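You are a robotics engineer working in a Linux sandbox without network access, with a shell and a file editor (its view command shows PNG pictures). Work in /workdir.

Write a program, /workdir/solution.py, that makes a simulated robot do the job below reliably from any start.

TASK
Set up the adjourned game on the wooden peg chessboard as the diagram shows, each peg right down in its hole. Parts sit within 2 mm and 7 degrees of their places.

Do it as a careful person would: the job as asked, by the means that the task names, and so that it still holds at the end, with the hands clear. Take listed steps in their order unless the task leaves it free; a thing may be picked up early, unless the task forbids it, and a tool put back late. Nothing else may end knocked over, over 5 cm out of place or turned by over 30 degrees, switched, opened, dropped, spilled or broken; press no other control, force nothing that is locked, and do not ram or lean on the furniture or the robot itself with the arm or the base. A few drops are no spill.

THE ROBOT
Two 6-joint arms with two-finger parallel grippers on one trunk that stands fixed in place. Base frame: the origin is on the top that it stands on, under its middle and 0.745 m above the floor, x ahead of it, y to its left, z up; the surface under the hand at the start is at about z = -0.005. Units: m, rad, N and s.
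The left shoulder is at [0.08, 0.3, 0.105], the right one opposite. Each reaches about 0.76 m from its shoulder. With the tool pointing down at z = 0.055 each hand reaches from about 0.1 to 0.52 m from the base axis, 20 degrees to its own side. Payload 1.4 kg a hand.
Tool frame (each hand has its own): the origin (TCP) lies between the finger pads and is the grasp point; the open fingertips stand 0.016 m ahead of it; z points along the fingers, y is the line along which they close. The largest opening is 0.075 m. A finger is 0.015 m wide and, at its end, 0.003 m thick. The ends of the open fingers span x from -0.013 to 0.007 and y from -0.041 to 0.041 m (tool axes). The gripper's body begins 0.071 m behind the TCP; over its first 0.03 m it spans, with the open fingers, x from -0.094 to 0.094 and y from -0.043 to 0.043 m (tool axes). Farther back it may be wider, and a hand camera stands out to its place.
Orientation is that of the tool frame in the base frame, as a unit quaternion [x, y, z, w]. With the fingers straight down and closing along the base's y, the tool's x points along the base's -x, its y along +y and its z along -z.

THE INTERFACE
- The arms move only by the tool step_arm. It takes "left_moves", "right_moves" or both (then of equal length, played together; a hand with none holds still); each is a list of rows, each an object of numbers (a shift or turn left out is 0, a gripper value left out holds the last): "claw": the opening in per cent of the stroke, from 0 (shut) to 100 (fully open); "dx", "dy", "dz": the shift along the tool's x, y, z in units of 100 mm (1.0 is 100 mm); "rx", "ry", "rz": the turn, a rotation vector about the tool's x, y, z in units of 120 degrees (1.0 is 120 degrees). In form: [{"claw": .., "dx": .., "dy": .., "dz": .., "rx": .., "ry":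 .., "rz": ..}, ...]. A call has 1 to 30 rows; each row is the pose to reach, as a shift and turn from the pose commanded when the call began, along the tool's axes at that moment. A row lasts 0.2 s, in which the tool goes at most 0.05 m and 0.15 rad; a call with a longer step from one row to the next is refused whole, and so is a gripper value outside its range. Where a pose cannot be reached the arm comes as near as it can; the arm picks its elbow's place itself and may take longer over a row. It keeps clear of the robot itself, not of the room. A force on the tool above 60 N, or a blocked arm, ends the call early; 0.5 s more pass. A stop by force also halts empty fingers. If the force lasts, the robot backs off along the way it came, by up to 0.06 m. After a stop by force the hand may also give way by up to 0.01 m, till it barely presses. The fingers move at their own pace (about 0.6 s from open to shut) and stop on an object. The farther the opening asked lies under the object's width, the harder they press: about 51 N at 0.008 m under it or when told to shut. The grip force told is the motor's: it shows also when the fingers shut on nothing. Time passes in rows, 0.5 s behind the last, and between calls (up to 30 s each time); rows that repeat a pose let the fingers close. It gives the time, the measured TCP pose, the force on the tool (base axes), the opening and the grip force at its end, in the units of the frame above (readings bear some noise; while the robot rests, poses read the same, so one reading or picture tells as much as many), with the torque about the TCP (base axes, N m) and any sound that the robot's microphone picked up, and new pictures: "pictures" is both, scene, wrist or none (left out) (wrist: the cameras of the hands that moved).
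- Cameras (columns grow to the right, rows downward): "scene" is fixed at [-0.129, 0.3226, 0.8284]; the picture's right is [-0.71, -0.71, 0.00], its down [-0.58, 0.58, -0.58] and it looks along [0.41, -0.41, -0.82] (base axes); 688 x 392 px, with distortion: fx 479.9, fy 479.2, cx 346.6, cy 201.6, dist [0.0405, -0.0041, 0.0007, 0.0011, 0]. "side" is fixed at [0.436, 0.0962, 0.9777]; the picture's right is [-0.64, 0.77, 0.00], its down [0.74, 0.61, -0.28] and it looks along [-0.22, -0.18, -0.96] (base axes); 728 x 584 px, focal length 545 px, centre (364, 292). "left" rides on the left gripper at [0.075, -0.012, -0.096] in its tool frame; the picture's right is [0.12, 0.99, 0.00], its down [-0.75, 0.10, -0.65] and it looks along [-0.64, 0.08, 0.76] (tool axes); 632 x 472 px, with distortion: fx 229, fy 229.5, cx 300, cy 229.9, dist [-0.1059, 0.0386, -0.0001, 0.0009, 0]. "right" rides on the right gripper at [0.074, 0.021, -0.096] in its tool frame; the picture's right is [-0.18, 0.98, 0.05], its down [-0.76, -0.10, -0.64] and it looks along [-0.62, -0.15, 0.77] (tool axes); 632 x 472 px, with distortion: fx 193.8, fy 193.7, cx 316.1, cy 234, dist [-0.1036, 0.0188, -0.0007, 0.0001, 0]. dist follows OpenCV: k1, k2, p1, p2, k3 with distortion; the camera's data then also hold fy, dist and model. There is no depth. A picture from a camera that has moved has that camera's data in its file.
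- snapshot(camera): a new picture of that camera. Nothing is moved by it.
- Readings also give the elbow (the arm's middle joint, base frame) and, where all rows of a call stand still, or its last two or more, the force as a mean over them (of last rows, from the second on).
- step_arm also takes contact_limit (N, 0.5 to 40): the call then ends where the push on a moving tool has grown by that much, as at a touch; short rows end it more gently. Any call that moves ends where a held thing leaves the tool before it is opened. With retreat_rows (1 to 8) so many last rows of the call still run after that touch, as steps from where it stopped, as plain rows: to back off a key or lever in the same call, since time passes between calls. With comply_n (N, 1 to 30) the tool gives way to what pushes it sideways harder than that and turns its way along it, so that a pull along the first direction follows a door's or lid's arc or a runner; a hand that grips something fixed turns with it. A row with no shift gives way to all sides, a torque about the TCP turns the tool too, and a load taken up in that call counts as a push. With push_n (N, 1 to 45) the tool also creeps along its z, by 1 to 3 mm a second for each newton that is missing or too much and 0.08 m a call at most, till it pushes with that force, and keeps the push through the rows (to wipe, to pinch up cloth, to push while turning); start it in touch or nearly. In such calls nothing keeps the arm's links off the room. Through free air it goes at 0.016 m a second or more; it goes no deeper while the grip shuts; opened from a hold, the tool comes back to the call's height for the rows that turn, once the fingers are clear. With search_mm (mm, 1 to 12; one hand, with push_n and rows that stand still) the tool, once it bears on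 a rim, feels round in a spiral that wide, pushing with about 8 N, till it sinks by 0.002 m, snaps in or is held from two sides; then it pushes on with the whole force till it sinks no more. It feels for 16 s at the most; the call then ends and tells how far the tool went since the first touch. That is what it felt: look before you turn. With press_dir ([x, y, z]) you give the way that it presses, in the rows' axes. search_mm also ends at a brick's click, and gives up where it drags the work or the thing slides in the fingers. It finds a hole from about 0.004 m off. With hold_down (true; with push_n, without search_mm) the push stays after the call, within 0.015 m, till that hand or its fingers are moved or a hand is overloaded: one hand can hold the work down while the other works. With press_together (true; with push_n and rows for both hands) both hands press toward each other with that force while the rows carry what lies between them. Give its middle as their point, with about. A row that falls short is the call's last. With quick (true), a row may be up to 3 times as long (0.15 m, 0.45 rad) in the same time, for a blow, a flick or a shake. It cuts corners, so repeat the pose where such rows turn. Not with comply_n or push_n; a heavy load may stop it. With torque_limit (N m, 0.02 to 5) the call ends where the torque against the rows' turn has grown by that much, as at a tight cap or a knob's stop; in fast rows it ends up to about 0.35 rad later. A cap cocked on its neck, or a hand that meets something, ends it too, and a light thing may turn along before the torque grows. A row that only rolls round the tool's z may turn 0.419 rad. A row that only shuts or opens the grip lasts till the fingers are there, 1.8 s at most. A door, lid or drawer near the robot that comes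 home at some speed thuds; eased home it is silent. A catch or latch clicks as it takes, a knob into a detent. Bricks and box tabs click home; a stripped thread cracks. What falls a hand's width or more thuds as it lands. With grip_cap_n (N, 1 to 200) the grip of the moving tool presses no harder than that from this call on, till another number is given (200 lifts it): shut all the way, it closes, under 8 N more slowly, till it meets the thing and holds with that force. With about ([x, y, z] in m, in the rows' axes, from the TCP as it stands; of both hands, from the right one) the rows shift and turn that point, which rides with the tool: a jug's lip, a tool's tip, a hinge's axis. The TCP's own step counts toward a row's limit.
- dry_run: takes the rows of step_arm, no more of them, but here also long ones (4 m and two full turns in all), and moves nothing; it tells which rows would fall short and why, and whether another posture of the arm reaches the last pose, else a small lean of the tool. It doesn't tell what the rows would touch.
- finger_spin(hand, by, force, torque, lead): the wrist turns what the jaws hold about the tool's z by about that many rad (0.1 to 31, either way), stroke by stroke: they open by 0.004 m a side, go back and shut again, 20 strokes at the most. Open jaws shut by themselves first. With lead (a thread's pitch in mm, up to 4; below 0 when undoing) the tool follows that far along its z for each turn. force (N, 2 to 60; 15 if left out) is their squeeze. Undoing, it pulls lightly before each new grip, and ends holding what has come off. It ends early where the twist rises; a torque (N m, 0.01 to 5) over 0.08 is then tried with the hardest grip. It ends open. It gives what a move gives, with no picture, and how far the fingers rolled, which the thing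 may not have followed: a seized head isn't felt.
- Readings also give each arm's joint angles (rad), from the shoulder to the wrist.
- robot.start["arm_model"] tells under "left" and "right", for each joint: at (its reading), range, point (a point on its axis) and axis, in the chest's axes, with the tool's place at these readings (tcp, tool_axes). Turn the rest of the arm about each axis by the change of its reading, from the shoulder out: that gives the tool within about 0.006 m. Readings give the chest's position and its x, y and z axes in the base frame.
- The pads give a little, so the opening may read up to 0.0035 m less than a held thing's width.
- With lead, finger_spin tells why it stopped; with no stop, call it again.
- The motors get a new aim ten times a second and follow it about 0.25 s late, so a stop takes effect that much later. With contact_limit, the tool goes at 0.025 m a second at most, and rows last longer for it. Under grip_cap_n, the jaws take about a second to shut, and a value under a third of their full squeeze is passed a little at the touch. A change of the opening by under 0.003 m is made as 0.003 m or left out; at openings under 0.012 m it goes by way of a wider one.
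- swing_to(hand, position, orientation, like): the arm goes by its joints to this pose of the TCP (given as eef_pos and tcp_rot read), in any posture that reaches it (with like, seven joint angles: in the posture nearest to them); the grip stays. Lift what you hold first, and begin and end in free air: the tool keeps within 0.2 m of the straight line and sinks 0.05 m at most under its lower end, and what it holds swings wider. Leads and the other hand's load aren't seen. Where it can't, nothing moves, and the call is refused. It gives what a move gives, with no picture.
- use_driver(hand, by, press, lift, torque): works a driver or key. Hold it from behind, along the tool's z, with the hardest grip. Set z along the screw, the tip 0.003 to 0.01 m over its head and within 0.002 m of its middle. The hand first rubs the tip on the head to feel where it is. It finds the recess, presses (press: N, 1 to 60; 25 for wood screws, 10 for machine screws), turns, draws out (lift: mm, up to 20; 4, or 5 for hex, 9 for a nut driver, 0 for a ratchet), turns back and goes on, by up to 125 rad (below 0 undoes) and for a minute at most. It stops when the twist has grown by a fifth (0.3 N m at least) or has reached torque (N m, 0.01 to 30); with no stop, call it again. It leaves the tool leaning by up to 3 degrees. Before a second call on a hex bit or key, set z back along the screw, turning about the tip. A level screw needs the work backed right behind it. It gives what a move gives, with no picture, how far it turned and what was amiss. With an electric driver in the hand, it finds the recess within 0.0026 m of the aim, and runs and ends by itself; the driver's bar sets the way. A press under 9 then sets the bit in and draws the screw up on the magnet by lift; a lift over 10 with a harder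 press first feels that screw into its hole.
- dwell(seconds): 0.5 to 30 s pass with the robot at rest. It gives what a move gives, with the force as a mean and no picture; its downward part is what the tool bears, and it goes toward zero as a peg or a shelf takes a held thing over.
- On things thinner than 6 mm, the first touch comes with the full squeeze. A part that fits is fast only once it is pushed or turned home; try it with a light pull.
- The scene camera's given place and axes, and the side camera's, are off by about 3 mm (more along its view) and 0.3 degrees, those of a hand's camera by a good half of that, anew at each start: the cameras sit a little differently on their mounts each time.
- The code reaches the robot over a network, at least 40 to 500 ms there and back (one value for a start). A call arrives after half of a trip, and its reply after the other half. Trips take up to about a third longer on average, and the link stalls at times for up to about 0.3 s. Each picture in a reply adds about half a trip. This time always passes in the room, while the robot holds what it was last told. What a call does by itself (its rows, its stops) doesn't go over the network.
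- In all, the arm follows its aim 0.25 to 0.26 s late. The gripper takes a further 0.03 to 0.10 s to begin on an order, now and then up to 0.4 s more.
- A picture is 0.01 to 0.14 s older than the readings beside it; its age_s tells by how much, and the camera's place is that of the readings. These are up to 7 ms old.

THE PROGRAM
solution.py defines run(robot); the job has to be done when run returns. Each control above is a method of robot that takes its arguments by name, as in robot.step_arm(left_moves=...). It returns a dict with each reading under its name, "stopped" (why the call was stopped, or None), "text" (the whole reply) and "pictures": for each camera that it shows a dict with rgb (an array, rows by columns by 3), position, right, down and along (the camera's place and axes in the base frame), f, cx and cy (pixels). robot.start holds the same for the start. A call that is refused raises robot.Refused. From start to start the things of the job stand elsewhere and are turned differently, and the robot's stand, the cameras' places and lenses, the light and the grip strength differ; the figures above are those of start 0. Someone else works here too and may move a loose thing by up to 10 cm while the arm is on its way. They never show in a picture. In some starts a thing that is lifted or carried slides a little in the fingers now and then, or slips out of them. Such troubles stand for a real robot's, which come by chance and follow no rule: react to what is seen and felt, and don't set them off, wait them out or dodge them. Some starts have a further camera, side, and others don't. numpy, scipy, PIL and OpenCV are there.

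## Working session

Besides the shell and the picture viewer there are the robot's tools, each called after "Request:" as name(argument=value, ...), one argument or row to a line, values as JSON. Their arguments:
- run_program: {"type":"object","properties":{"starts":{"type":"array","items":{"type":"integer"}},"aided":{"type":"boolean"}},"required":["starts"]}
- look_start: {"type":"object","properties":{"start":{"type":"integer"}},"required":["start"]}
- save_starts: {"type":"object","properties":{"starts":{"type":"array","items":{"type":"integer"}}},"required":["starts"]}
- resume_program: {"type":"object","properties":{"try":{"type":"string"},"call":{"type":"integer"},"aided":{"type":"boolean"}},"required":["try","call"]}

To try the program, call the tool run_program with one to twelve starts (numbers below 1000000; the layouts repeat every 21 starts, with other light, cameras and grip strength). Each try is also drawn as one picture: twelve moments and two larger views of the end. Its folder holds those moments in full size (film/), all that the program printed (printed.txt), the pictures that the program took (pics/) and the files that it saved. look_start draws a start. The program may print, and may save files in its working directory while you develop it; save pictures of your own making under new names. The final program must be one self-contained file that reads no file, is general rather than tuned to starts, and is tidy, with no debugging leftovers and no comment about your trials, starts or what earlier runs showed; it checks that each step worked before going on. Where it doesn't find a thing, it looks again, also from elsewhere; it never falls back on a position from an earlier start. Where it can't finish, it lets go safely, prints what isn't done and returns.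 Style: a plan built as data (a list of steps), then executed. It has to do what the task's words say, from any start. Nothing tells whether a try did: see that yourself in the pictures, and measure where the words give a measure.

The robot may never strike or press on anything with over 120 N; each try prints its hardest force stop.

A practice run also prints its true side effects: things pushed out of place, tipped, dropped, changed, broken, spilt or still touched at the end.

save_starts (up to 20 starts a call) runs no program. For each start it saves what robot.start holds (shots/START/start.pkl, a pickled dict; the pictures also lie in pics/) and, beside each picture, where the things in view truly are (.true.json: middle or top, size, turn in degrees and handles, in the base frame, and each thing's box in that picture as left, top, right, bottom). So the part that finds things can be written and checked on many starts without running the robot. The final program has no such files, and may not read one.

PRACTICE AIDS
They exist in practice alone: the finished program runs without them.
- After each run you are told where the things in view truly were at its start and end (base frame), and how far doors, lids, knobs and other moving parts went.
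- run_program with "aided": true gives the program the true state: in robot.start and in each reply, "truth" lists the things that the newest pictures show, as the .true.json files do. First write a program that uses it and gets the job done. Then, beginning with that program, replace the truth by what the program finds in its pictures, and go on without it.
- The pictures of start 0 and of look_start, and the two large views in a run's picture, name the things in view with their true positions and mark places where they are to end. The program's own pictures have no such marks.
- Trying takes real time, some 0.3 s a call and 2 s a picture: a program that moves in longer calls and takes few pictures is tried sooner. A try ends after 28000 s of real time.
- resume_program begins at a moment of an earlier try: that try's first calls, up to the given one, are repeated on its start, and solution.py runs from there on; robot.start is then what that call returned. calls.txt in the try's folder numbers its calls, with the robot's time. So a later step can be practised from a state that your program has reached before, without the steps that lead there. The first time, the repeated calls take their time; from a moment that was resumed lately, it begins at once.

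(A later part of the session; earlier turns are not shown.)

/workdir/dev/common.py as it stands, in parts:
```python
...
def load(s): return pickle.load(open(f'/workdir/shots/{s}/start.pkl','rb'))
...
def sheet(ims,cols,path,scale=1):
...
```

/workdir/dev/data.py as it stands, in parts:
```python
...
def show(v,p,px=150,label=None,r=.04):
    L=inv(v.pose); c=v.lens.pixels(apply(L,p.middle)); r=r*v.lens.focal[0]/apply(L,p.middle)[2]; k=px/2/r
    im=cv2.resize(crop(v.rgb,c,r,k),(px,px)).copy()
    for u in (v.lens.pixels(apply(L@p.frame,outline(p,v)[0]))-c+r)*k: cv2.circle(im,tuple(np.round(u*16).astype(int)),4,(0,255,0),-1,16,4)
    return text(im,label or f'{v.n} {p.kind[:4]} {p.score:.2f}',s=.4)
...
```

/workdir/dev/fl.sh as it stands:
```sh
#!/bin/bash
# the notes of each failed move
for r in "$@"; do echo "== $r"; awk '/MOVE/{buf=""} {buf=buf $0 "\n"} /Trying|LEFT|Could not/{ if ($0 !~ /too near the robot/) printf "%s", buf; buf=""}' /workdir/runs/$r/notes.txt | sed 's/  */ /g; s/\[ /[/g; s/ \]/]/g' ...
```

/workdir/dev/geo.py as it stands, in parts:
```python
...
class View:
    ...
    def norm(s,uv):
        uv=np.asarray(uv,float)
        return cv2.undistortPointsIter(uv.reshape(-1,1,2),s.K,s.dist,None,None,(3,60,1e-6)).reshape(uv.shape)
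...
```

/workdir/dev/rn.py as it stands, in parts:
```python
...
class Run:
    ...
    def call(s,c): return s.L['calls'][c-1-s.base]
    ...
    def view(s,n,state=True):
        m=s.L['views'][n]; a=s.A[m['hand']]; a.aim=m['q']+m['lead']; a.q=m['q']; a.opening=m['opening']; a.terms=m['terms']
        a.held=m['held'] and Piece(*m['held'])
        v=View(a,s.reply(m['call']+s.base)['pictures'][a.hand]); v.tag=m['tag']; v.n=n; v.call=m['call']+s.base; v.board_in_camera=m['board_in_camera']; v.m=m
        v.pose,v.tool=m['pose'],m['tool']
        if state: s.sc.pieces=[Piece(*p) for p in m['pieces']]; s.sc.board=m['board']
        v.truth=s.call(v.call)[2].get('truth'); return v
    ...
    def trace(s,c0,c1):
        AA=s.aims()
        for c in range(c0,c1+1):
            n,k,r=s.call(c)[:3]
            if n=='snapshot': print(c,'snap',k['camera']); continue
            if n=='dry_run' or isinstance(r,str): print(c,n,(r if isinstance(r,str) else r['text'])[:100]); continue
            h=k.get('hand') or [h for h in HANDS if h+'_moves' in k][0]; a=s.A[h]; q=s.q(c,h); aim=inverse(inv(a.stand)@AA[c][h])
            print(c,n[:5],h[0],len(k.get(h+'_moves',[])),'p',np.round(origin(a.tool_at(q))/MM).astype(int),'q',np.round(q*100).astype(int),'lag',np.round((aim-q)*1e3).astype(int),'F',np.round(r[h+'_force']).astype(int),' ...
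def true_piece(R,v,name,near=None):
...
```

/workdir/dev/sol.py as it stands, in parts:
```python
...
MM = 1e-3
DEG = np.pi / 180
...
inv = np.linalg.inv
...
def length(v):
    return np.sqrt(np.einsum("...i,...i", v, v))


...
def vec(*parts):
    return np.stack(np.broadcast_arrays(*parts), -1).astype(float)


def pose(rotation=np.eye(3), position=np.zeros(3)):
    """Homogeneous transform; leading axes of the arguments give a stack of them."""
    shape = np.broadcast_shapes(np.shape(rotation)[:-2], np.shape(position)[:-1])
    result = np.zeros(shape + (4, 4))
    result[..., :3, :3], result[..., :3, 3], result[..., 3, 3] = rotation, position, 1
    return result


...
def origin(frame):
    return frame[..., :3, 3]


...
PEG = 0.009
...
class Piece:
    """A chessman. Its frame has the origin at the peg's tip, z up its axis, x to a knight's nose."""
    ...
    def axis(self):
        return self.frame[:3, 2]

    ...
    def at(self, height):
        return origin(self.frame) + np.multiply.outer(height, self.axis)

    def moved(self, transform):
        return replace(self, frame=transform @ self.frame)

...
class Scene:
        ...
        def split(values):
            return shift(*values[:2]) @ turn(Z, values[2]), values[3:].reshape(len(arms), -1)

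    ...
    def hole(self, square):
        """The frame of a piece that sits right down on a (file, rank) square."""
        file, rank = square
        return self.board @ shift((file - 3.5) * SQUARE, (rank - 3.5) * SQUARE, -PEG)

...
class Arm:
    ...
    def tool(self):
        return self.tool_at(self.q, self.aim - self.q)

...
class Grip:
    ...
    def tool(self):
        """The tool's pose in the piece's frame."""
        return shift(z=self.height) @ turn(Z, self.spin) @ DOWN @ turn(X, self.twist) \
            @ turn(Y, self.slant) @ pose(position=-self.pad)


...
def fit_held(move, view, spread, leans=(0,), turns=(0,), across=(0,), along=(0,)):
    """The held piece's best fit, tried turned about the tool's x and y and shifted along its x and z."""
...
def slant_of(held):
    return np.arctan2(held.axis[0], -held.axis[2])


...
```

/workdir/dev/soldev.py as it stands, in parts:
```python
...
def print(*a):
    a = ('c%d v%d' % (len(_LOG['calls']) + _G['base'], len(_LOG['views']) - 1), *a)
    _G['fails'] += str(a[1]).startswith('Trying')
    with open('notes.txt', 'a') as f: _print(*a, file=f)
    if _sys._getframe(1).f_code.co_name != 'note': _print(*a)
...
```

```bash
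cd /workdir/dev; cat > t.py <<'E'
import pickle,glob,re,collections
C=collections.Counter(); ex={}
for f in sorted(glob.glob('/workdir/runs/02[012]_start*/log.pkl')):
    L=pickle.load(open(f,'rb')); run=f.split('/')[-2]; out=[]
    for i,(n,k,r,*_) in enumerate(L['calls']):
        if isinstance(r,str) or n in('snapshot','dry_run'): continue
        for line in r['text'].split('\n'):
            key=re.sub(r'left|right','H',line.split(':')[0]); C[key]+=1; ex[key]=line
            if 'out of reach' in line:
                m=re.search(r'row ([\d, ]+)\(row \d+: (.*?); short by (.*?) m and (.*?) rad',line)
                rows=len(k.get('left_moves',k.get('right_moves',[])))
                out.append(f"{i+1}:{m[1].strip()}/{rows}:{m[2][-9:].replace(' ','_')}:{float(m[3])*1e3:.0f}" if m else line)
    print(run,len(out),' '.join(out)[:420])
for k,c in C.most_common():
    if c<15000: print(c,ex[k][:200])
E
python t.py
```

```text
020_start7 0 
020_start9 2 218:9/11:ot's_body:12 248:9/11:ot's_body:9
021_start10 0 
021_start12 1 945:1/1:ot's_body:4
021_start13 0 
021_start15 0 
021_start16 0 
021_start18 0 
021_start19 3 938:1/2:ot's_body:3 939:2/2:ot's_body:9 940:1/1:ot's_body:10
021_start4 0 
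022_start1 0 
022_start14 8 878:5/5:ot's_body:8 888:2/3:ot's_body:4 889:1/7:ot's_body:11 894:3/8:ot's_body:14 897:2/8:ot's_body:13 900:2/8:ot's_body:13 903:1/8:ot's_body:7 906:1/8:ot's_body:16
022_start16 0 
022_start18 2 1226:1/3:ot's_body:8 1256:27/27:ot's_body:5
022_start2 0 
022_start20 0 
022_start6 0 
022_start8 0 
14185 right joints allow a turn about the tool's z of: [1.571, -1.571]
1576 right_mean force: [0.46, 0.84, 0.15]
1161 head pan, tilt: [-0.037, 1.194]
661 stops so far: 1
16 right hand out of reach, approached as far as the arm can: row 27 (row 27: the arm would meet the robot's body; short by 0.005 m and 0.035 rad)
4 heard: thud
3 stopped in row 8 (left hand): the force on the tool passed its limit at 72 N (the readings are from after the stop); the commanded pose is now the measured one
2 stopped in row 1 (left hand): the arm was blocked (arm near the robot's body); the commanded pose is now the measured one
2 stopped in row 7 (left hand): the held thing left the tool; the commanded pose is now the measured one
2 stopped in row 6 (right hand): the held thing left the tool; the commanded pose is now the measured one
1 stopped in row 10 (left hand): the held thing left the tool; the commanded pose is now the measured one
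1 stopped in row 2 (right hand): the held thing left the tool; the commanded pose is now the measured one
1 stopped in row 5 (left hand): the held thing left the tool; the commanded pose is now the measured one
1 stopped in row 12 (right hand): the held thing left the tool; the commanded pose is now the measured one
1 stopped in row 14 (right hand): the held thing left the tool; the commanded pose is now the measured one
1 stopped in row 4 (left hand): the force on the tool passed its limit at 60 N (the readings are from after the stop); the commanded pose is now the measured one
1 stopped in row 11 (right hand): the arm was blocked (arm near the robot's body); the commanded pose is now the measured one
1 stopped in row 15 (left hand): the held thing left the tool; the commanded pose is now the measured one
```

```bash
cd /workdir/dev; cat > t.py <<'E'
from rn import *
R=Run('022_start14'); print(origin(R.sc.hole((4,0)))/MM); R.trace(393,409)
print('--18'); R=Run('022_start18'); R.trace(1046,1059); print(); R.trace(492,506)
import re,glob
P=[];D=[]
for f in glob.glob('/workdir/runs/02[12]_start*/notes.txt'):
    for l in open(f):
        m=re.search(r'(press|down).*\[(.*)\]',l)
        if m: (P if m[1]=='press' else D).append([float(x) for x in m[2].split()])
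P=np.array(P);D=np.array(D); print(len(P),len(D))
print('press lateral',np.sort(length(P[:,:2]))[-25:], np.median(length(P[:,:2]))); print('press z',np.sort(P[:,2])[[0,1,2,3,4,5,len(P)//2,-8,-7,-6,-5,-4,-3,-2,-1]])
print('down z',np.sort(-D[:,2])[:70]); G=D[D[:,2]<-6]; print('down lateral',np.sort(length(G[:,:2]))[-15:])
E
python t.py
```

```text
[ 254.2 -198.9   13. ]
393 step_ l 5 p [ 252 -196   78] q [-124   76  101   81    1   -4] lag [ -6 -20   8 -12  -8  -6] F [ 0 -2  1] w14 
394 snap left
395 step_ l 2 p [ 242 -196   72] q [-128   73  109   76    9   -1] lag [ -2 -22   9 -15   6   8] F [ 0 -2  0] w14 
396 step_ l 2 p [ 245 -197   65] q [-127   73  111   73    8    0] lag [  7  11  13 -13  -8   8] F [-1  0  0] w14 
397 step_ l 2 p [ 247 -195   64] q [-127   72  112   72    8    0] lag [  4  -7  15 -17  -5   4] F [ 0 -2  1] w14 
398 step_ l 1 p [ 246 -191   67] q [-127   73  110   76    8    0] lag [  2 -16 -15   9  -6   4] F [1 0 0] w14 
399 step_ l 2 p [ 250 -187   72] q [-126   70  113   74    8   -2] lag [  5 -23  14 -13 -11  -8] F [ 1 -2  0] w14 
400 step_ l 1 p [ 250 -185   67] q [-125   69  116   72    8   -1] lag [  5 -23  14 -18 -13 -11] F [ 0 -2  1] w14 
401 step_ l 2 p [ 249 -185   76] q [-125   70  112   76    7   -2] lag [  1  -9 -13  13  -8  -7] F [-1  1 -1] w14 
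402 step_ l 1 p [ 248 -188   73] q [-126   69  114   74    8   -1] lag [ -3 -12   7  -8   5   4] F [1 1 1] w14 
403 step_ l 1 p [ 250 -187   67] q [-126   69  116   71    8   -1] lag [ 4 13  1 -5 -9 -9] F [ 0 -1  1] w14 
404 step_ l 2 p [ 249 -185   60] q [-125   69  119   69    7   -2] lag [ 2 15 -2 -6 -6 -8] F [-1  0  1] w14 
405 step_ l 1 p [ 247 -186   60] q [-126   69  119   69    8   -1] lag [ -4  17   9 -16   8   5] F [0 1 2] w14 
406 step_ l 1 p [ 249 -191   59] q [-126   69  120   65    8   -2] lag [-1 19 11 -1  4 -8] F [ 1 -1  3] w15 
407 step_ l 4 p [ 252 -195   58] q [-126   69  122   61    7   -2] lag [ 4 28 19 19 -5 -7] F [ 1 -2  4] w14 
408 step_ l 1 p [ 252 -196   58] q [-126   69  122   61    7   -2] lag [ 3  8  5  8 -6 -3] F [0 1 2] w14 
409 step_ l 2 p [ 252 -196   58] q [-126   69  122   61    7   -2] lag [ 3  8  5  8 -7 -3] F [0 0 0] w30 
--18
1046 step_ l 4 p [304 -65  99] q [-90  58 120 114 -17  28] lag [  6 -20  12 -15  -8   5] F [ 2 -2  1] w13 
1047 snap left
1048 step_ l 2 p [298 -71  93] q [-91  57 125 108 -20  29] lag [ -4 -18   8 -12 -12   7] F [ 2 -1  0] w13 
1049 step_ l 3 p [297 -71  82] q [-91  57 128 105 -21  29] lag [-3 10  3 -9 -6  5] F [-2  1 -1] w13 
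1050 step_ l 1 p [299 -71  81] q [-91  57 128 104 -20  29] lag [ -4 -13   8 -11   8   3] F [ 2 -1  0] w13 
1051 step_ l 1 p [299 -72  81] q [-91  57 129 104 -20  29] lag [ -2  -5  13 -16   4  -7] F [ 2 -1  3] w13 
1052 step_ l 2 p [302 -73  80] q [-90  57 130 102 -20  29] lag [  5  18  19 -11  -9  -8] F [0 0 4] w13 
1053 step_ l 2 p [301 -71  86] q [-90  57 127 105 -20  29] lag [  1 -16  -9   4  -4  -3] F [-1 -1 -1] w13 
1054 step_ l 1 p [306 -64  87] q [-89  57 126 107 -20  27] lag [  6  -7 -16  15 -14  -7] F [-1  1  0] w13 
1055 step_ l 1 p [306 -66  84] q [-88  57 127 106 -21  27] lag [  5  10  14 -14  -9  -3] F [-1 -1  0] w13 
1056 step_ l 2 p [308 -67  79] q [-88  57 130 102 -20  27] lag [  1  10  18 -10  12   4] F [0 1 3] w13 
1057 step_ l 2 p [308 -70  79] q [-89  57 130 101 -20  27] lag [-5 16 24  0 15 -7] F [ 1 -1  5] w13 
1058 step_ l 3 p [309 -70  91] q [-89  56 126 105 -20  27] lag [ -2 -12   2   4   3  -3] F [ 1 -1  0] w13 
1059 step_ l 1 p [303 -65 100] q [-90  57 121 113 -17  28] lag [ -7  15 -14  16  10  10] F [-1  1  0] w13 

492 step_ r 2 p [ 353 -100   64] q [ 38  19 196  80  68 109] lag [ -5 -15   7 -11  12   6] F [1 0 0] w12 
493 step_ r 2 p [352 -97  58] q [ 38  19 198  77  68 108] lag [  5  12  10 -14  10  -5] F [-2 -1  1] w12 
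494 step_ r 1 p [352 -98  54] q [ 38  20 199  76  68 108] lag [  4  11  12 -18  -9   5] F [-1  0  2] w12 
495 step_ r 1 p [352 -97  54] q [ 38  20 199  76  68 107] lag [  1  14  20 -28 -10   3] F [ 0 -1  4] w12 
496 step_ r 2 p [353 -98  54] q [ 38  20 199  75  69 107] lag [ -3  18  29 -37 -22  15] F [0 0 6] w12 
497 step_ r 2 p [351 -96  60] q [ 38  20 196  79  69 107] lag [ -7 -18  -6   6  -4   8] F [ 0  0 -1] w12 
498 step_ r 2 p [ 361 -100   62] q [ 37  22 193  81  68 110] lag [-7  8 -5  5 -9  1] F [-2  0 -1] w12 
499 step_ r 1 p [361 -99  57] q [ 37  22 194  78  68 109] lag [ 5 12  7 -6 -6 -1] F [0 0 1] w12 
500 step_ r 2 p [359 -97  67] q [ 38  22 191  84  68 110] lag [  3 -22  -1   3  10   5] F [0 0 0] w12 
501 step_ r 1 p [361 -97  67] q [ 37  20 193  80  69 109] lag [ -7 -14  10  -7   6  -2] F [1 0 0] w12 
502 step_ r 2 p [ 361 -100   56] q [ 37  22 194  78  68 110] lag [ -7   9  12 -12  -6   2] F [0 0 0] w12 
503 step_ r 2 p [360 -99  54] q [ 37  22 195  77  68 109] lag [ -3  16  17 -20   7  -2] F [0 0 3] w12 
504 step_ r 2 p [360 -97  53] q [ 37  22 196  75  69 109] lag [ -4  25  20 -25 -22  13] F [-1  1  4] w12 
505 step_ r 2 p [360 -98  62] q [ 37  21 194  80  70 109] lag [  0 -15  -7   4  -6   3] F [ 1  0 -1] w12 
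506 step_ r 2 p [360 -98  74] q [ 38  19 190  84  67 108] lag [ 11 -13 -14  16 -13  -6] F [0 0 0] w12 
263 297
press lateral [ 1.5  1.6  1.6  1.6  1.6  1.7  1.7  1.7  1.7  1.7  1.7  1.8  1.9  1.9  1.9  2.   2.1  2.3  2.3  2.5  3.6  5.3 10.4 11.5 12.2] 0.6082762530298219
press z [-10.9 -10.5 -10.5 -10.3 -10.2 -10.   -9.2  -8.3  -8.1  -7.9  -6.9  -6.8  -5.5  -5.   -4.9]
down z [-6.  -0.5 -0.1 -0.  -0.   0.2  0.2  0.3  0.3  0.4  0.4  0.4  0.4  0.6  0.6  0.7  0.7  0.7  0.8  0.8  1.   1.1  1.2  1.2  1.4  1.4  1.5  1.6  1.8  1.9  2.   2.4  2.9  2.9  3.9  4.1  4.5  4.6  5.2
  5.5  6.5  7.6  7.8  8.   8.   8.   8.1  8.1  8.1  8.1  8.1  8.2  8.2  8.2  8.2  8.3  8.3  8.3  8.3  8.3  8.3  8.3  8.3  8.3  8.4  8.4  8.4  8.4  8.4  8.4]
down lateral [1.4 1.4 1.5 1.6 1.7 1.7 1.7 1.7 1.7 1.8 1.9 2.  2.2 2.8 4.5]
```

```bash
cd /workdir/runs; for f in 019_start* 02[012]_start*; do [ -f $f/notes.txt ] && awk -v r=$f '/MOVE/{m=$0; g="";n=0} /  grip/{g=$0} /held|side/{n++} /slipped|left the tool/{print r, m, "|", g, "|", n, $1}' $f/notes.txt; done | sed 's/  */ /g; s/\[ /[/g; s/ \]/]/g' | cut -c1-200; echo; cat 02[12]_start*/notes.txt | grep MOVE | grep swing | awk '{print $5}' | sort | uniq -c; sh ../dev/fl.sh 022_start1 022_start20
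```

```text
019_start1 c321 v63 MOVE cream rook e1 right cost 0.9 h37 slant-10 pad [-1. 7.] w14 open 28 at [252.6 119.4 22.6] | c331 v64 grip [0.4 0.4 -0.9] 14.5 | 0 c334
019_start1 c586 v95 MOVE red knight f6 right cost 17.3 h37 slant-90 pad [-1. 10.] w19 open 33 swing at [122.7 -94.2 12.6] | c596 v96 grip [-0.7 1. -1.5] 16.8 | 2 c611
019_start1 c586 v95 MOVE red knight f6 right cost 17.3 h37 slant-90 pad [-1. 10.] w19 open 33 swing at [122.7 -94.2 12.6] | c596 v96 grip [-0.7 1. -1.5] 16.8 | 2 c614
019_start17 c174 v43 MOVE cream pawn a4 left cost 3.8 h32 slant-100 pad [-1. 10.] w14 open 28 swing at [408.4 268.8 13.1] | c184 v44 grip [0.4 1.7 -2.8] 11.4 | 0 c187
019_start17 c474 v90 MOVE cream rook e1 left cost 3.8 h40 slant-100 pad [-1. 10.] w14 open 28 swing at [145.9 98.6 12.9] | c484 v91 grip [-0.6 -1.4 -0.6] 14.6 | 0 c485
019_start5 c473 v77 MOVE cream bishop b3 left cost 0.4 h35 slant-10 pad [-1. 7.] w14 open 28 at [144.9 208.4 27.3] | c483 v78 grip [0.7 -1. 0.2] 12.4 | 0 c486
019_start7 c984 v170 MOVE cream king g1 left cost 5.0 h53 slant-90 pad [-1. 10.] w14 open 28 swing at [126.9 51.7 8.] | c996 v171 grip [-1.1 -1. -1.2] 12.5 | 0 c999
020_start9 c244 v51 MOVE cream queen d3 left cost 14.5 h51 slant-90 pad [-4. 11.] w14 open 22 swing at [147.9 287.6 10.1] | c257 v52 grip [-0.5 -0.1 0.5] 14.0 | 2 c270
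020_start9 c244 v51 MOVE cream queen d3 left cost 14.5 h51 slant-90 pad [-4. 11.] w14 open 22 swing at [147.9 287.6 10.1] | c257 v52 grip [-0.5 -0.1 0.5] 14.0 | 2 c273
021_start12 c351 v60 MOVE red pawn h5 right cost 0.0 h30 slant-10 pad [-1. 7.] w14 open 28 at [164.5 -181.3 18.8] | c361 v61 grip [-1. -0.3 -0.4] 11.3 | 2 c384
021_start12 c933 v128 MOVE cream king g1 left cost 17.5 h53 slant-100 pad [2. 11.] w14 open 28 swing at [130.9 227.8 9.3] | c946 v129 grip [-0.5 -0.3 2.2] 12.9 | 2 c960
021_start12 c933 v128 MOVE cream king g1 left cost 17.5 h53 slant-100 pad [2. 11.] w14 open 28 swing at [130.9 227.8 9.3] | c946 v129 grip [-0.5 -0.3 2.2] 12.9 | 2 c963
021_start16 c747 v99 MOVE red queen c7 right cost 24.0 h12 slant110 pad [-4. 11.] w20 open 34 stopover at [159.1 -326.7 8.7] | c762 v100 grip [-0.4 0.2 -1.1] 18.9 | 0 c765
021_start16 c787 v106 MOVE red queen c7 right cost 8.1 h51 slant-70 pad [-1. 10.] w14 open 28 swing at [274.3 -385.6 9.4] | c803 v107 grip [-0.1 -0.5 0.1] 13.7 | 0 c806
021_start19 c417 v99 MOVE red pawn g7 right cost 0.5 h30 slant0 pad [-1. 7.] w14 open 28 at [267.4 -322.6 19.5] | c429 v100 grip [-0.4 0. -0.8] 11.2 | 2 c447
022_start14 c769 v111 MOVE cream queen d3 right cost 5.6 h51 slant-90 pad [-2.5 9.5] w14 open 28 swing at [141.3 -134.8 8.1] | c779 v112 grip [1.3 0.6 -1.8] 13.9 | 0 c782
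022_start16 c822 v103 MOVE red queen c7 right cost 33.6 h41 slant100 pad [-4. 12.5] w14 open 22 stopover at [159.7 -327.1 8.8] | c832 v104 grip [0.1 0.9 -0.1] 13.5 | 0 c835
022_start2 c773 v96 MOVE red queen c7 left cost 9.3 h51 slant-100 pad [-2.5 9.5] w14 open 28 swing at [103.5 -36.3 8.1] | c783 v97 grip [-0.4 0.8 -1.] 13.6 | 0 c785
022_start8 c854 v111 MOVE red queen c7 left cost 5.3 h51 slant-100 pad [-2.5 9.5] w14 open 28 swing at [153. 140.1 9.] | c869 v112 grip [-1.1 1.8 -2.1] 13.7 | 2 c890

      1 bishop
     33 king
      4 knight
      3 pawn
     39 queen
      3 rook
== 022_start1
c267 v50 MOVE red pawn a6 right cost 1.2 h30 slant-10 pad [-1. 7.] w14 open 28 at [534.9 -337.4 20.5]
c272 v51 pick red pawn score 0.58>0.73 d [0.4 -0.5 -0.1] err[1.5 0.2 1.4] tilt 1/0
c277 v51 grip [0.5 -0.6 -0.2] 0.0
c278 v51 Trying anew: the fingers missed the red pawn
== 022_start20
c143 v37 MOVE cream pawn a4 left cost 0.3 h30 slant-10 pad [-1. 7.] w14 open 28 at [183.6 119.2 20.8]
c151 v38 pick cream pawn score 0.53>0.01 d [3.3 0. 0.] err[-29.7 30.3 9.8] tilt 2/85
c151 v38 Trying anew: the cream pawn does not show where it was
```

```bash
cd /workdir; sed -n 1,75p src/20_shapes.py
```

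```text
# ---------------------------------------------------------------- shapes

SQUARE = 0.026
BOARD_SIZE = np.array([0.236, 0.236, 0.022])
RACK_SIZE = np.array([0.156, 0.08, 0.014])
FOAM_SIZE = np.array([0.132, 0.096, 0.014])
CARD_SQUARE = 0.0324
CARD_LEAN = 60 * DEG
PEG = 0.009
COLOURS = ("cream", "red")

# Turned outlines as (height over the peg's tip, radius) in mm.
FOOT = [(0, 1.3), (4, 2.75), (8.9, 2.75), (9, 9.7), (11.6, 10), (13.6, 8.3), (15.2, 8.5),
        (17.2, 6.7)]
PROFILES = {kind: np.array(FOOT + upper) * MM for kind, upper in {
    "pawn": [(20, 4.9), (25.9, 3.7), (26, 6.1), (27.5, 6.1), (28.3, 3.3), (30.2, 4.9),
             (33.3, 5.7), (36.2, 4.9), (38.2, 2.9), (39, 0.5)],
    "rook": [(32.5, 5.8), (34, 7.4), (45, 7.4)],
    "knight": [(19, 6.7)],
    "bishop": [(20, 5.4), (31.7, 3.9), (32, 6.8), (33.5, 6.8), (34, 3.7), (37, 5.4), (41, 6.15),
               (45, 4.6), (49.3, 1.4), (50.4, 1.8), (52, 0.5)],
    "queen": [(20.5, 5.5), (37.2, 4.1), (37.5, 7), (39, 7), (39.5, 4.2), (44, 5), (51, 6.9),
              (52.5, 6.7), (53.8, 1.4), (55.5, 1.7), (57, 0.5)],
    "king": [(20.5, 5.7), (39.7, 4.3), (40, 7), (41.5, 7), (42, 4.5), (46, 5.2), (53, 6.7),
             (54.1, 6), (55.3, 1.8), (60, 2.4), (64, 1.4)]}.items()}
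# The knight's head: convex (forward, height) outlines in mm of a slab 9 mm thick.
HORSE = [[(-6.1, 19), (-7.5, 29.1), (-7.2, 32.5), (1.6, 30.8), (5.9, 23), (6, 19)],
         [(-7.5, 29.1), (-6.9, 36.5), (-3.8, 42), (2.3, 46.4), (3.1, 43.5), (1.6, 30.8)],
         [(0, 33.8), (3.1, 43.5), (9.9, 35.4), (9.7, 34.2), (7.3, 33)]]
KINDS = tuple(PROFILES)
HEIGHT = {kind: PROFILES[kind][-1, 0] for kind in KINDS} | {"knight": 0.047}


def convex_parts(kind):
    """Point sets whose convex hulls together make up a piece."""
    angles = np.linspace(0, 2 * np.pi, 24, endpoint=False)
    rings = [vec(r * np.cos(angles), r * np.sin(angles), h) for h, r in PROFILES[kind]]
    parts = [np.vstack(pair) for pair in zip(rings, rings[1:])]
    if kind == "knight":
        parts += [np.array([(x, y, z) for x, z in part for y in (-4.5, 4.5)]) * MM for part in HORSE]
    return parts


PARTS = {kind: convex_parts(kind) for kind in KINDS}


@dataclass(eq=False)
class Piece:
    """A chessman. Its frame has the origin at the peg's tip, z up its axis, x to a knight's nose."""
    colour: str
    kind: str
    frame: np.ndarray
    score: float = 0.0

    def __str__(self):
        return f"{self.colour} {self.kind}"

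    @property
    def axis(self):
        return self.frame[:3, 2]

    @property
    def middle(self):
        return self.at(HEIGHT[self.kind] / 2)

    @property
    def upright(self):
        return self.axis[2] > np.cos(25 * DEG)

    def at(self, height):
        return origin(self.frame) + np.multiply.outer(height, self.axis)

    def moved(self, transform):
```

```bash
cd /workdir/dev; cat > mv.py <<'E'
"all true displacements of loose pieces that were not being handled"
import pickle,glob,sys,numpy as np,re
for run in sys.argv[1:]:
    L=pickle.load(open(f'/workdir/runs/{run}/log.pkl','rb')); last={}
    M=[(int(l.split()[0][1:]),' '.join(l.split()[3:5])) for l in open(f'/workdir/runs/{run}/notes.txt') if ' MOVE ' in l]
    for i,(n,k,r,*_) in enumerate(L['calls']):
        if n!='snapshot': continue
        for t in r['truth'] or []:
            key=t['name']; c=np.array(t['centre'])
            if key in last and np.linalg.norm(c-last[key][1])>.003:
                c0=last[key][0]; nm=key.replace(' peg','').split(' (')[0].rstrip(' 123')
                act=[m for j,m in enumerate(M) if m[0]<i+1 and (j+1==len(M) or M[j+1][0]>c0)]
                if not any(m[1]==nm for m in act): print(run,key,'c',c0,i+1,last[key][1],last[key][2],'->',c,t['tilt'],act[-3:])
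            last[key]=(i+1,c,t['tilt'])
E
python - <<'E'
import pickle
L=pickle.load(open('/workdir/runs/022_start1/log.pkl','rb')); print([t['name'] for t in L['start']['truth']])
for run,name,c0,c1,near in (('022_start1','red peg pawn',250,310,(.537,-.334)),('022_start20','cream peg pawn',0,152,(.183,.119))):
    L=pickle.load(open(f'/workdir/runs/{run}/log.pkl','rb')); last=None
    for i,(n,k,r,*_) in enumerate(L['calls'][c0:c1]):
        if n=='snapshot':
            s=[(t['centre'],t['tilt']) for t in r['truth'] or [] if t['name'].startswith(name) and abs(t['centre'][0]-near[0])+abs(t['centre'][1]-near[1])<.085]
            if s: print(run,i+c0+1,s if s!=last else '',end='; '); last=s
    print()
E
sh fl.sh 022_start8 022_start2
```

```text
['wooden peg chessboard', 'cream peg king', 'cream peg queen', 'cream peg rook', 'cream peg bishop', 'cream peg knight', 'cream peg pawn', 'cream peg pawn', 'cream peg pawn', 'red peg king', 'red peg queen', 'red peg rook', 'red peg bishop', 'red peg knight', 'red peg pawn', 'red peg pawn']
022_start1 267 [([0.537, -0.334, 0.016], 0)]; 022_start1 272 ; 
022_start20 2 [([0.183, 0.119, 0.019], 0)]; 022_start20 4 ; 022_start20 11 ; 022_start20 16 ; 022_start20 21 ; 022_start20 24 ; 022_start20 27 ; 022_start20 30 ; 022_start20 33 ; 022_start20 36 ; 022_start20 41 ; 022_start20 44 ; 022_start20 47 ; 022_start20 50 ; 022_start20 53 ; 022_start20 56 ; 022_start20 61 ; 022_start20 64 ; 022_start20 69 ; 022_start20 75 ; 022_start20 78 ; 022_start20 81 ; 022_start20 84 ; 022_start20 87 ; 022_start20 90 ; 022_start20 93 ; 022_start20 96 ; 022_start20 99 ; 022_start20 102 ; 022_start20 108 ; 022_start20 111 ; 022_start20 114 ; 022_start20 117 ; 022_start20 120 ; 022_start20 123 ; 022_start20 126 ; 022_start20 131 ; 022_start20 136 ; 022_start20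 139 ; 022_start20 143 ; 022_start20 151 [([0.215, 0.089, 0.01], 85)]; 
== 022_start8
c854 v111 MOVE red queen c7 left cost 5.3 h51 slant-100 pad [-2.5 9.5] w14 open 28 swing at [153. 140.1 9.]
c861 v112 pick red queen score 0.69>0.64 d [0.7 -1.3 -0.1] err[0.5 0.6 -0.1] tilt 93/93
c869 v112 grip [-1.1 1.8 -2.1] 13.7
c874 v113 held score 0.57 dtip [1.3 1.4 0.4] sl -100 w 13.7 err[0.1 1.1 0.3] tilt 86/86
c883 v113 pushed [2.5 -4. -1.4] [2.9 0.5 3.9]
c886 v114 side score 0.48 dtip [-41.1 2.3 59.7] sl -12 w 13.7 err[0.2 -0.7 -0.4] tilt 43/37
c890 v114 Trying anew: the red queen slipped from the fingers
== 022_start2
c773 v96 MOVE red queen c7 left cost 9.3 h51 slant-100 pad [-2.5 9.5] w14 open 28 swing at [103.5 -36.3 8.1]
c778 v97 pick red queen score 0.57>0.75 d [0.5 -0.6 -0.2] err[0.5 1. -0.1] tilt 93/93
c783 v97 grip [-0.4 0.8 -1.] 13.6
c785 v97 Trying anew: the red queen slipped from the fingers
```

```bash
cd /workdir/dev; grep -A8 "fingers missed" ../runs/022_start1/notes.txt | cut -c1-150; cat > t.py <<'E'
from rn import *
R=Run('022_start1'); R.trace(268,279)
print([(t['centre'],t['tilt']) for t in R.call(272)[2]['truth'] if t['name']=='red peg pawn'])
for c in range(279,320):
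    n,k,r=R.call(c)[:3]
    if n=='snapshot': print(c,[(t['centre'],t['tilt']) for t in r['truth'] if t['name']=='red peg pawn'])
R=Run('022_start20'); R.trace(143,151)
R=Run('022_start8'); R.trace(883,890)
R=Run('022_start2'); R.trace(781,785)
E
python t.py
```

```text
c278 v51 Trying anew: the fingers missed the red pawn
c306 v57   check red pawn score 0.58>0.01 d [0.1 0.3 0. ]  err[ 53.6 -40.8  12.5] tilt 0/99
c306 v57   check red king score 0.57>0.59 d [ 1.6 -0.1  0.1]  err[ 2.6 -0.3  0.3] tilt 93/94
c306 v57 found 
c315 v60   check red pawn score 0.58>0.01 d [-0.1  0.2 -0. ]  err[ 53.4 -40.9  12.5] tilt 0/99
c315 v60 found rpa:0.62/1.00
c315 v60 MOVE red pawn a6 right cost 34.5 h12 slant-120 pad [-4.5 11. ] w20 open 22  stopover at [ 482.5 -295.6    9.8]
c320 v61   pick red pawn score 0.62>0.70 d [ 0.4  1.1 -0.1]  err[1.5 1.8 1.7] tilt 99/99
c334 v61   grip [-1.   0.1 -1.9] 18.5
268 step_ r 18 p [ 529 -334  110] q [ -6  83  71 145 -20 -92] lag [ -5  30 -36   5   9   5] F [0 0 0] w28 
269 swing r 0 p [ 529 -335  110] q [ -7  83  71 145 -20 -92] lag [ -4  29 -34   5  10   5] F [-1  0  0] w28 
270 dry_run every row is in reach
271 step_ r 3 p [ 534 -336   76] q [ -7  95  63 148 -19 -91] lag [ -5  22 -25  20   9   9] F [-2  0  0] w28 
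272 snap right
273 step_ r 1 p [ 533 -339   65] q [ -7  92  72 141 -20 -91] lag [ -4 -12  -9   1  -4  10] F [2 0 0] w28 
274 step_ r 1 p [ 534 -335   62] q [ -7  92  75 139 -19 -91] lag [  5 -13   2  -6   3   1] F [3 0 0] w28 
275 step_ r 3 p [ 533 -334   39] q [ -6  90  87 129 -20 -92] lag [  4 -13  -5  -3  -7  -4] F [-2 -1  0] w28 
276 step_ r 1 p [ 535 -337   36] q [ -7  90  88 127 -20 -91] lag [ -4 -14   9  -9  -4   9] F [3 0 0] w28 
277 step_ r 2 p [ 534 -337   36] q [ -7  90  89 127 -20 -91] lag [ -4 -13   6  -7  -4   7] F [0 1 0] w0 
278 step_ r 2 p [ 534 -337   36] q [ -7  90  89 127 -20 -91] lag [ -4 -13   6  -7  -4   7] F [ 2 -1  0] w28 
279 swing l 0 p [240 358 205] q [ 29 -29 174 149   2   1] lag [ 1  0 -1  1 -2 -1] F [1 0 1] w27 
[([0.537, -0.334, 0.016], 0), ([0.297, -0.454, 0.016], 0)]
288 [([0.484, -0.293, 0.005], 99), ([0.297, -0.454, 0.016], 0)]
294 [([0.484, -0.293, 0.005], 99), ([0.297, -0.454, 0.016], 0)]
297 [([0.484, -0.293, 0.005], 99), ([0.297, -0.454, 0.016], 0)]
300 [([0.484, -0.293, 0.005], 99), ([0.297, -0.454, 0.016], 0)]
303 [([0.484, -0.293, 0.005], 99), ([0.297, -0.454, 0.016], 0)]
306 [([0.484, -0.293, 0.005], 99), ([0.297, -0.454, 0.016], 0)]
309 [([0.484, -0.293, 0.005], 99), ([0.297, -0.454, 0.016], 0)]
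312 [([0.484, -0.293, 0.005], 99), ([0.297, -0.454, 0.016], 0)]
315 [([0.484, -0.293, 0.005], 99), ([0.297, -0.454, 0.016], 0)]
143 snap right
144 step_ r 20 p [ 454 -182  185] q [ 23  26 133 113  31  77] lag [ -3 -11   1  17  -8 -13] F [2 0 1] w75 
145 step_ r 19 p [ 233 -381  203] q [-45 -29 174 149   1   0] lag [ -4 -12  12   8  -9  -4] F [1 0 1] w75 
146 swing r 0 p [ 233 -381  203] q [-45 -29 174 149   1   0] lag [ -3 -11  10   7 -10  -4] F [0 0 1] w75 
147 step_ l 15 p [185 124 110] q [-101  -20  203  116   -7  -58] lag [ -6  10   5 -13  -8  -9] F [0 0 0] w28 
148 swing l 0 p [184 124 109] q [-102  -19  203  116   -7  -58] lag [ -3   7   2 -11  -7  -9] F [0 0 0] w28 
149 dry_run every row is in reach
150 step_ l 3 p [184 121  79] q [-102  -17  213  105   -8  -59] lag [ -6   4  10 -14  -7  -6] F [0 0 1] w28 
151 snap left
883 step_ r 3 p [225 -23 159] q [111 -41 223  57   4  96] lag [-14  15 -12  34  -9   7] F [-2  1 -1] w0 
884 step_ r 3 p [209 -16 157] q [120 -39 221  59  -3  89] lag [  8  10 -16  18 -13  -4] F [ 0  0 -1] w0 
885 step_ r 8 p [189 -54 202] q [123 -54 211  84  -6  87] lag [  3  -6 -17  14  -9  -3] F [ 1  0 -2] w0 
886 snap right
887 step_ l 2 p [248   1 188] q [-65   0 180  82 -72  55] lag [ 3  6 -8 -2 -8  4] F [-1  1 -1] w14 
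888 step_ r 17 p [ 242 -303  203] q [  0 -31 176 149   0   1] lag [  1   9 -13   9   5 -10] F [-1  0 -1] w0 
889 swing r 0 p [ 242 -303  203] q [  0 -31 176 149  -1   1] lag [  1   8 -12   9   7  -9] F [-1  1 -1] w0 
890 step_ l 21 p [234  43 144] q [ -91    9  164  127  -36 -104] lag [0 0 0 0 0 0] F [-2  1 -2] w0 stopped in row 15 (left hand): the held 
781 step_ l 3 p [ 98 -56  19] q [-151   44  166   85   -3  -34] lag [-1  6 10 -9  5 -5] F [0 0 1] w29 
782 step_ l 1 p [ 99 -55  15] q [-150   43  169   83   -4  -35] lag [  6 -12   5  -7  -8  -3] F [ 0 -1  3] w29 
783 step_ l 2 p [ 99 -55  15] q [-150   43  169   83   -5  -34] lag [  2 -10   4  -6  -3  -5] F [1 1 0] w14 
784 step_ l 3 p [100 -53  32] q [-150   41  165   89   -5  -34] lag [  0 -14 -17  19  -3  -4] F [ 0  0 -1] w14 
785 step_ l 7 p [101 -51  95] q [-149   37  145  113   -5  -35] lag [0 0 0 0 0 0] F [ 0  1 -1] w1 stopped in row 7 (left hand): the held t
```

```bash
cd /workdir/dev; cat > t.py <<'E'
from rn import *
import types
ims=[]
for run,h,ns in (('022_start18',.033,(75,76,77)),('022_start18',.051,(155,156,157))):
    R=Run(run); prev=None
    for n in ns:
        v=R.view(n); a=v.arm; a.terms=v.m['terms']
        logged=Piece(*v.m['fit']).moved(inv(a.tool))
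        if prev is None: prev=Piece(*R.L['views'][n+1]['held']); continue
        mv=types.SimpleNamespace(arm=a,grip=types.SimpleNamespace(height=h))
        a.held=prev
        out=[]
        for name,seen in (('logged',logged),('pivot',fit_held(mv,v,(.15,.2,.01,.0005,.0005,.0005),vec(0,-7,7)*DEG,vec(0,-10,10)*DEG))):
            w=seen.moved(a.tool); t=true_piece(R,v,f'{w.colour} peg {w.kind}',w.middle)
            print(n,name,'score %.2f'%seen.score,'tilt %.0f/%s'%(np.degrees(np.arccos(w.axis[2])),t[1]['tilt']),(w.middle-t[0])/MM,'lean %.0f slant %.0f'%(np.degrees(np.arcsin(seen.axis[1])),slant_of(seen)/DEG)); ims.append(show(v,w,280))
        prev=seen
sheet(ims,4,'../v/a.png')
E
python t.py
```

```text
76 logged score 0.38 tilt 1/12 [-0.1 -0.1 -1.1] lean 0 slant -41
76 pivot score 0.40 tilt 5/12 [-0.2  0.2 -0.9] lean 0 slant -45
77 logged score 0.38 tilt 1/26 [-0.2 -7.7  1.5] lean 1 slant -41
77 pivot score 0.30 tilt 18/26 [ 0.2 -2.8  0.7] lean -2 slant -58
156 logged score 0.52 tilt 6/14 [-1.6  1.  -1.2] lean -15 slant -14
156 pivot score 0.63 tilt 12/14 [-0.6  0.3  0.3] lean -15 slant -25
157 logged score 0.46 tilt 6/26 [-2.8  2.2 -1. ] lean -15 slant -14
157 pivot score 0.63 tilt 23/26 [-0.4  0.2 -0.1] lean -15 slant -35
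```

View /workdir/v/a.png

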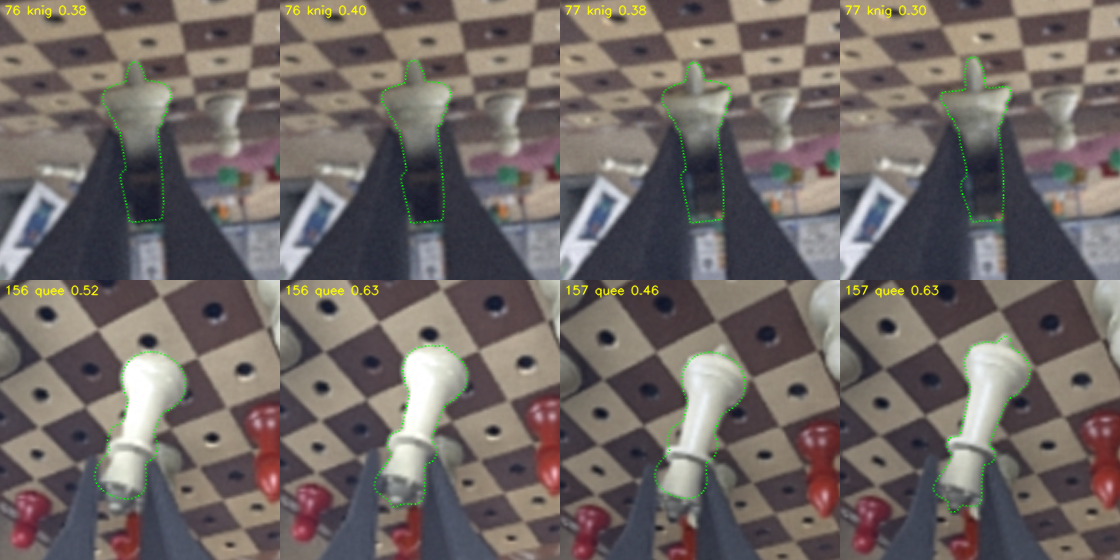

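```bash
cd /workdir/dev; cat > t.py <<'E'
import os; os.environ['OPENBLAS_NUM_THREADS']='1'
from rn import *
import types,re
from multiprocessing import Pool
cv2.setNumThreads(1)
def one(run):
    R=Run(run); out=[]
    for l in open(R.dir+'/notes.txt'):
        if ' MOVE ' in l: h=int(re.search(r' h(\d+) slant',l)[1])*MM
        if ' felt ' in l:
            n=int(l.split()[1][1:]); felt=float(l.split()[-1])*MM; v=R.view(n); a=v.arm
            if 'fit' not in v.m: continue
            held=Piece(*v.m['fit']).moved(inv(a.tool)); sight=held.at(PEG)-origin(a.mount)
            held=a.held=held.moved(pose(position=-felt*sight/(a.tool[2,:3]@sight)))
            mv=types.SimpleNamespace(arm=a,grip=types.SimpleNamespace(height=h)); row=[slant_of(held)/DEG,felt/MM,held.score*100]
            for sp,tu in (((.03,.03,.01,3e-4,3e-4,3e-4),(0,)),((.1,.1,.01,3e-4,3e-4,3e-4),(0,)),((.1,.1,.01,3e-4,3e-4,3e-4),vec(0,-8,8)*DEG)):
                s=fit_held(mv,v,sp,turns=tu); row.append(length((a.tool[:3,:3]@(s.at(0)-held.at(0)))[:2])/MM)
            out.append(row)
    return out
if __name__=='__main__':
    O=np.array(sum(Pool(2).map(one,['022_start%d'%s for s in (1,2,6,8,14,16,18,20)]),[])); print(len(O),np.percentile(O[:,3:],[50,80,95,100],axis=0))
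    print(O[np.argsort(-O[:,3:].max(1))[:14]]); print(np.percentile(O[:,1],[0,5,25,50,75,95,100]))
E
python t.py
```

```text
148 [[0.2 0.3 0.3]
 [0.3 0.5 0.6]
 [0.4 1.  1.3]
 [0.8 1.9 3. ]]
[[-40.7  -2.1  38.4   0.2   0.4   3. ]
 [-40.6  -0.1  35.3   0.4   1.3   2.9]
 [-31.   -2.2  53.1   0.2   1.1   2.2]
 [-10.5   8.9  25.8   0.6   1.9   1.9]
 [ -9.9   7.3  50.2   0.8   1.4   1.8]
 [-30.1   3.2  38.    0.4   1.7   1.7]
 [-40.1  -1.8  63.8   0.3   0.4   1.4]
 [-20.7  -0.6  34.9   0.2   1.4   1.4]
 [-19.8  -1.6  41.    0.5   1.3   0.5]
 [-10.4  -9.7  18.3   0.5   1.2   1.2]
 [-10.1  -1.2  41.7   0.2   0.4   1.2]
 [-11.6  -7.7  42.5   0.7   0.8   1. ]
 [ -9.9  -2.5  64.2   0.4   0.6   0.9]
 [-10.   -0.9  59.7   0.3   0.9   0.2]]
[-9.7 -3.1 -1.7 -1.  -0.1  1.4  8.9]
```

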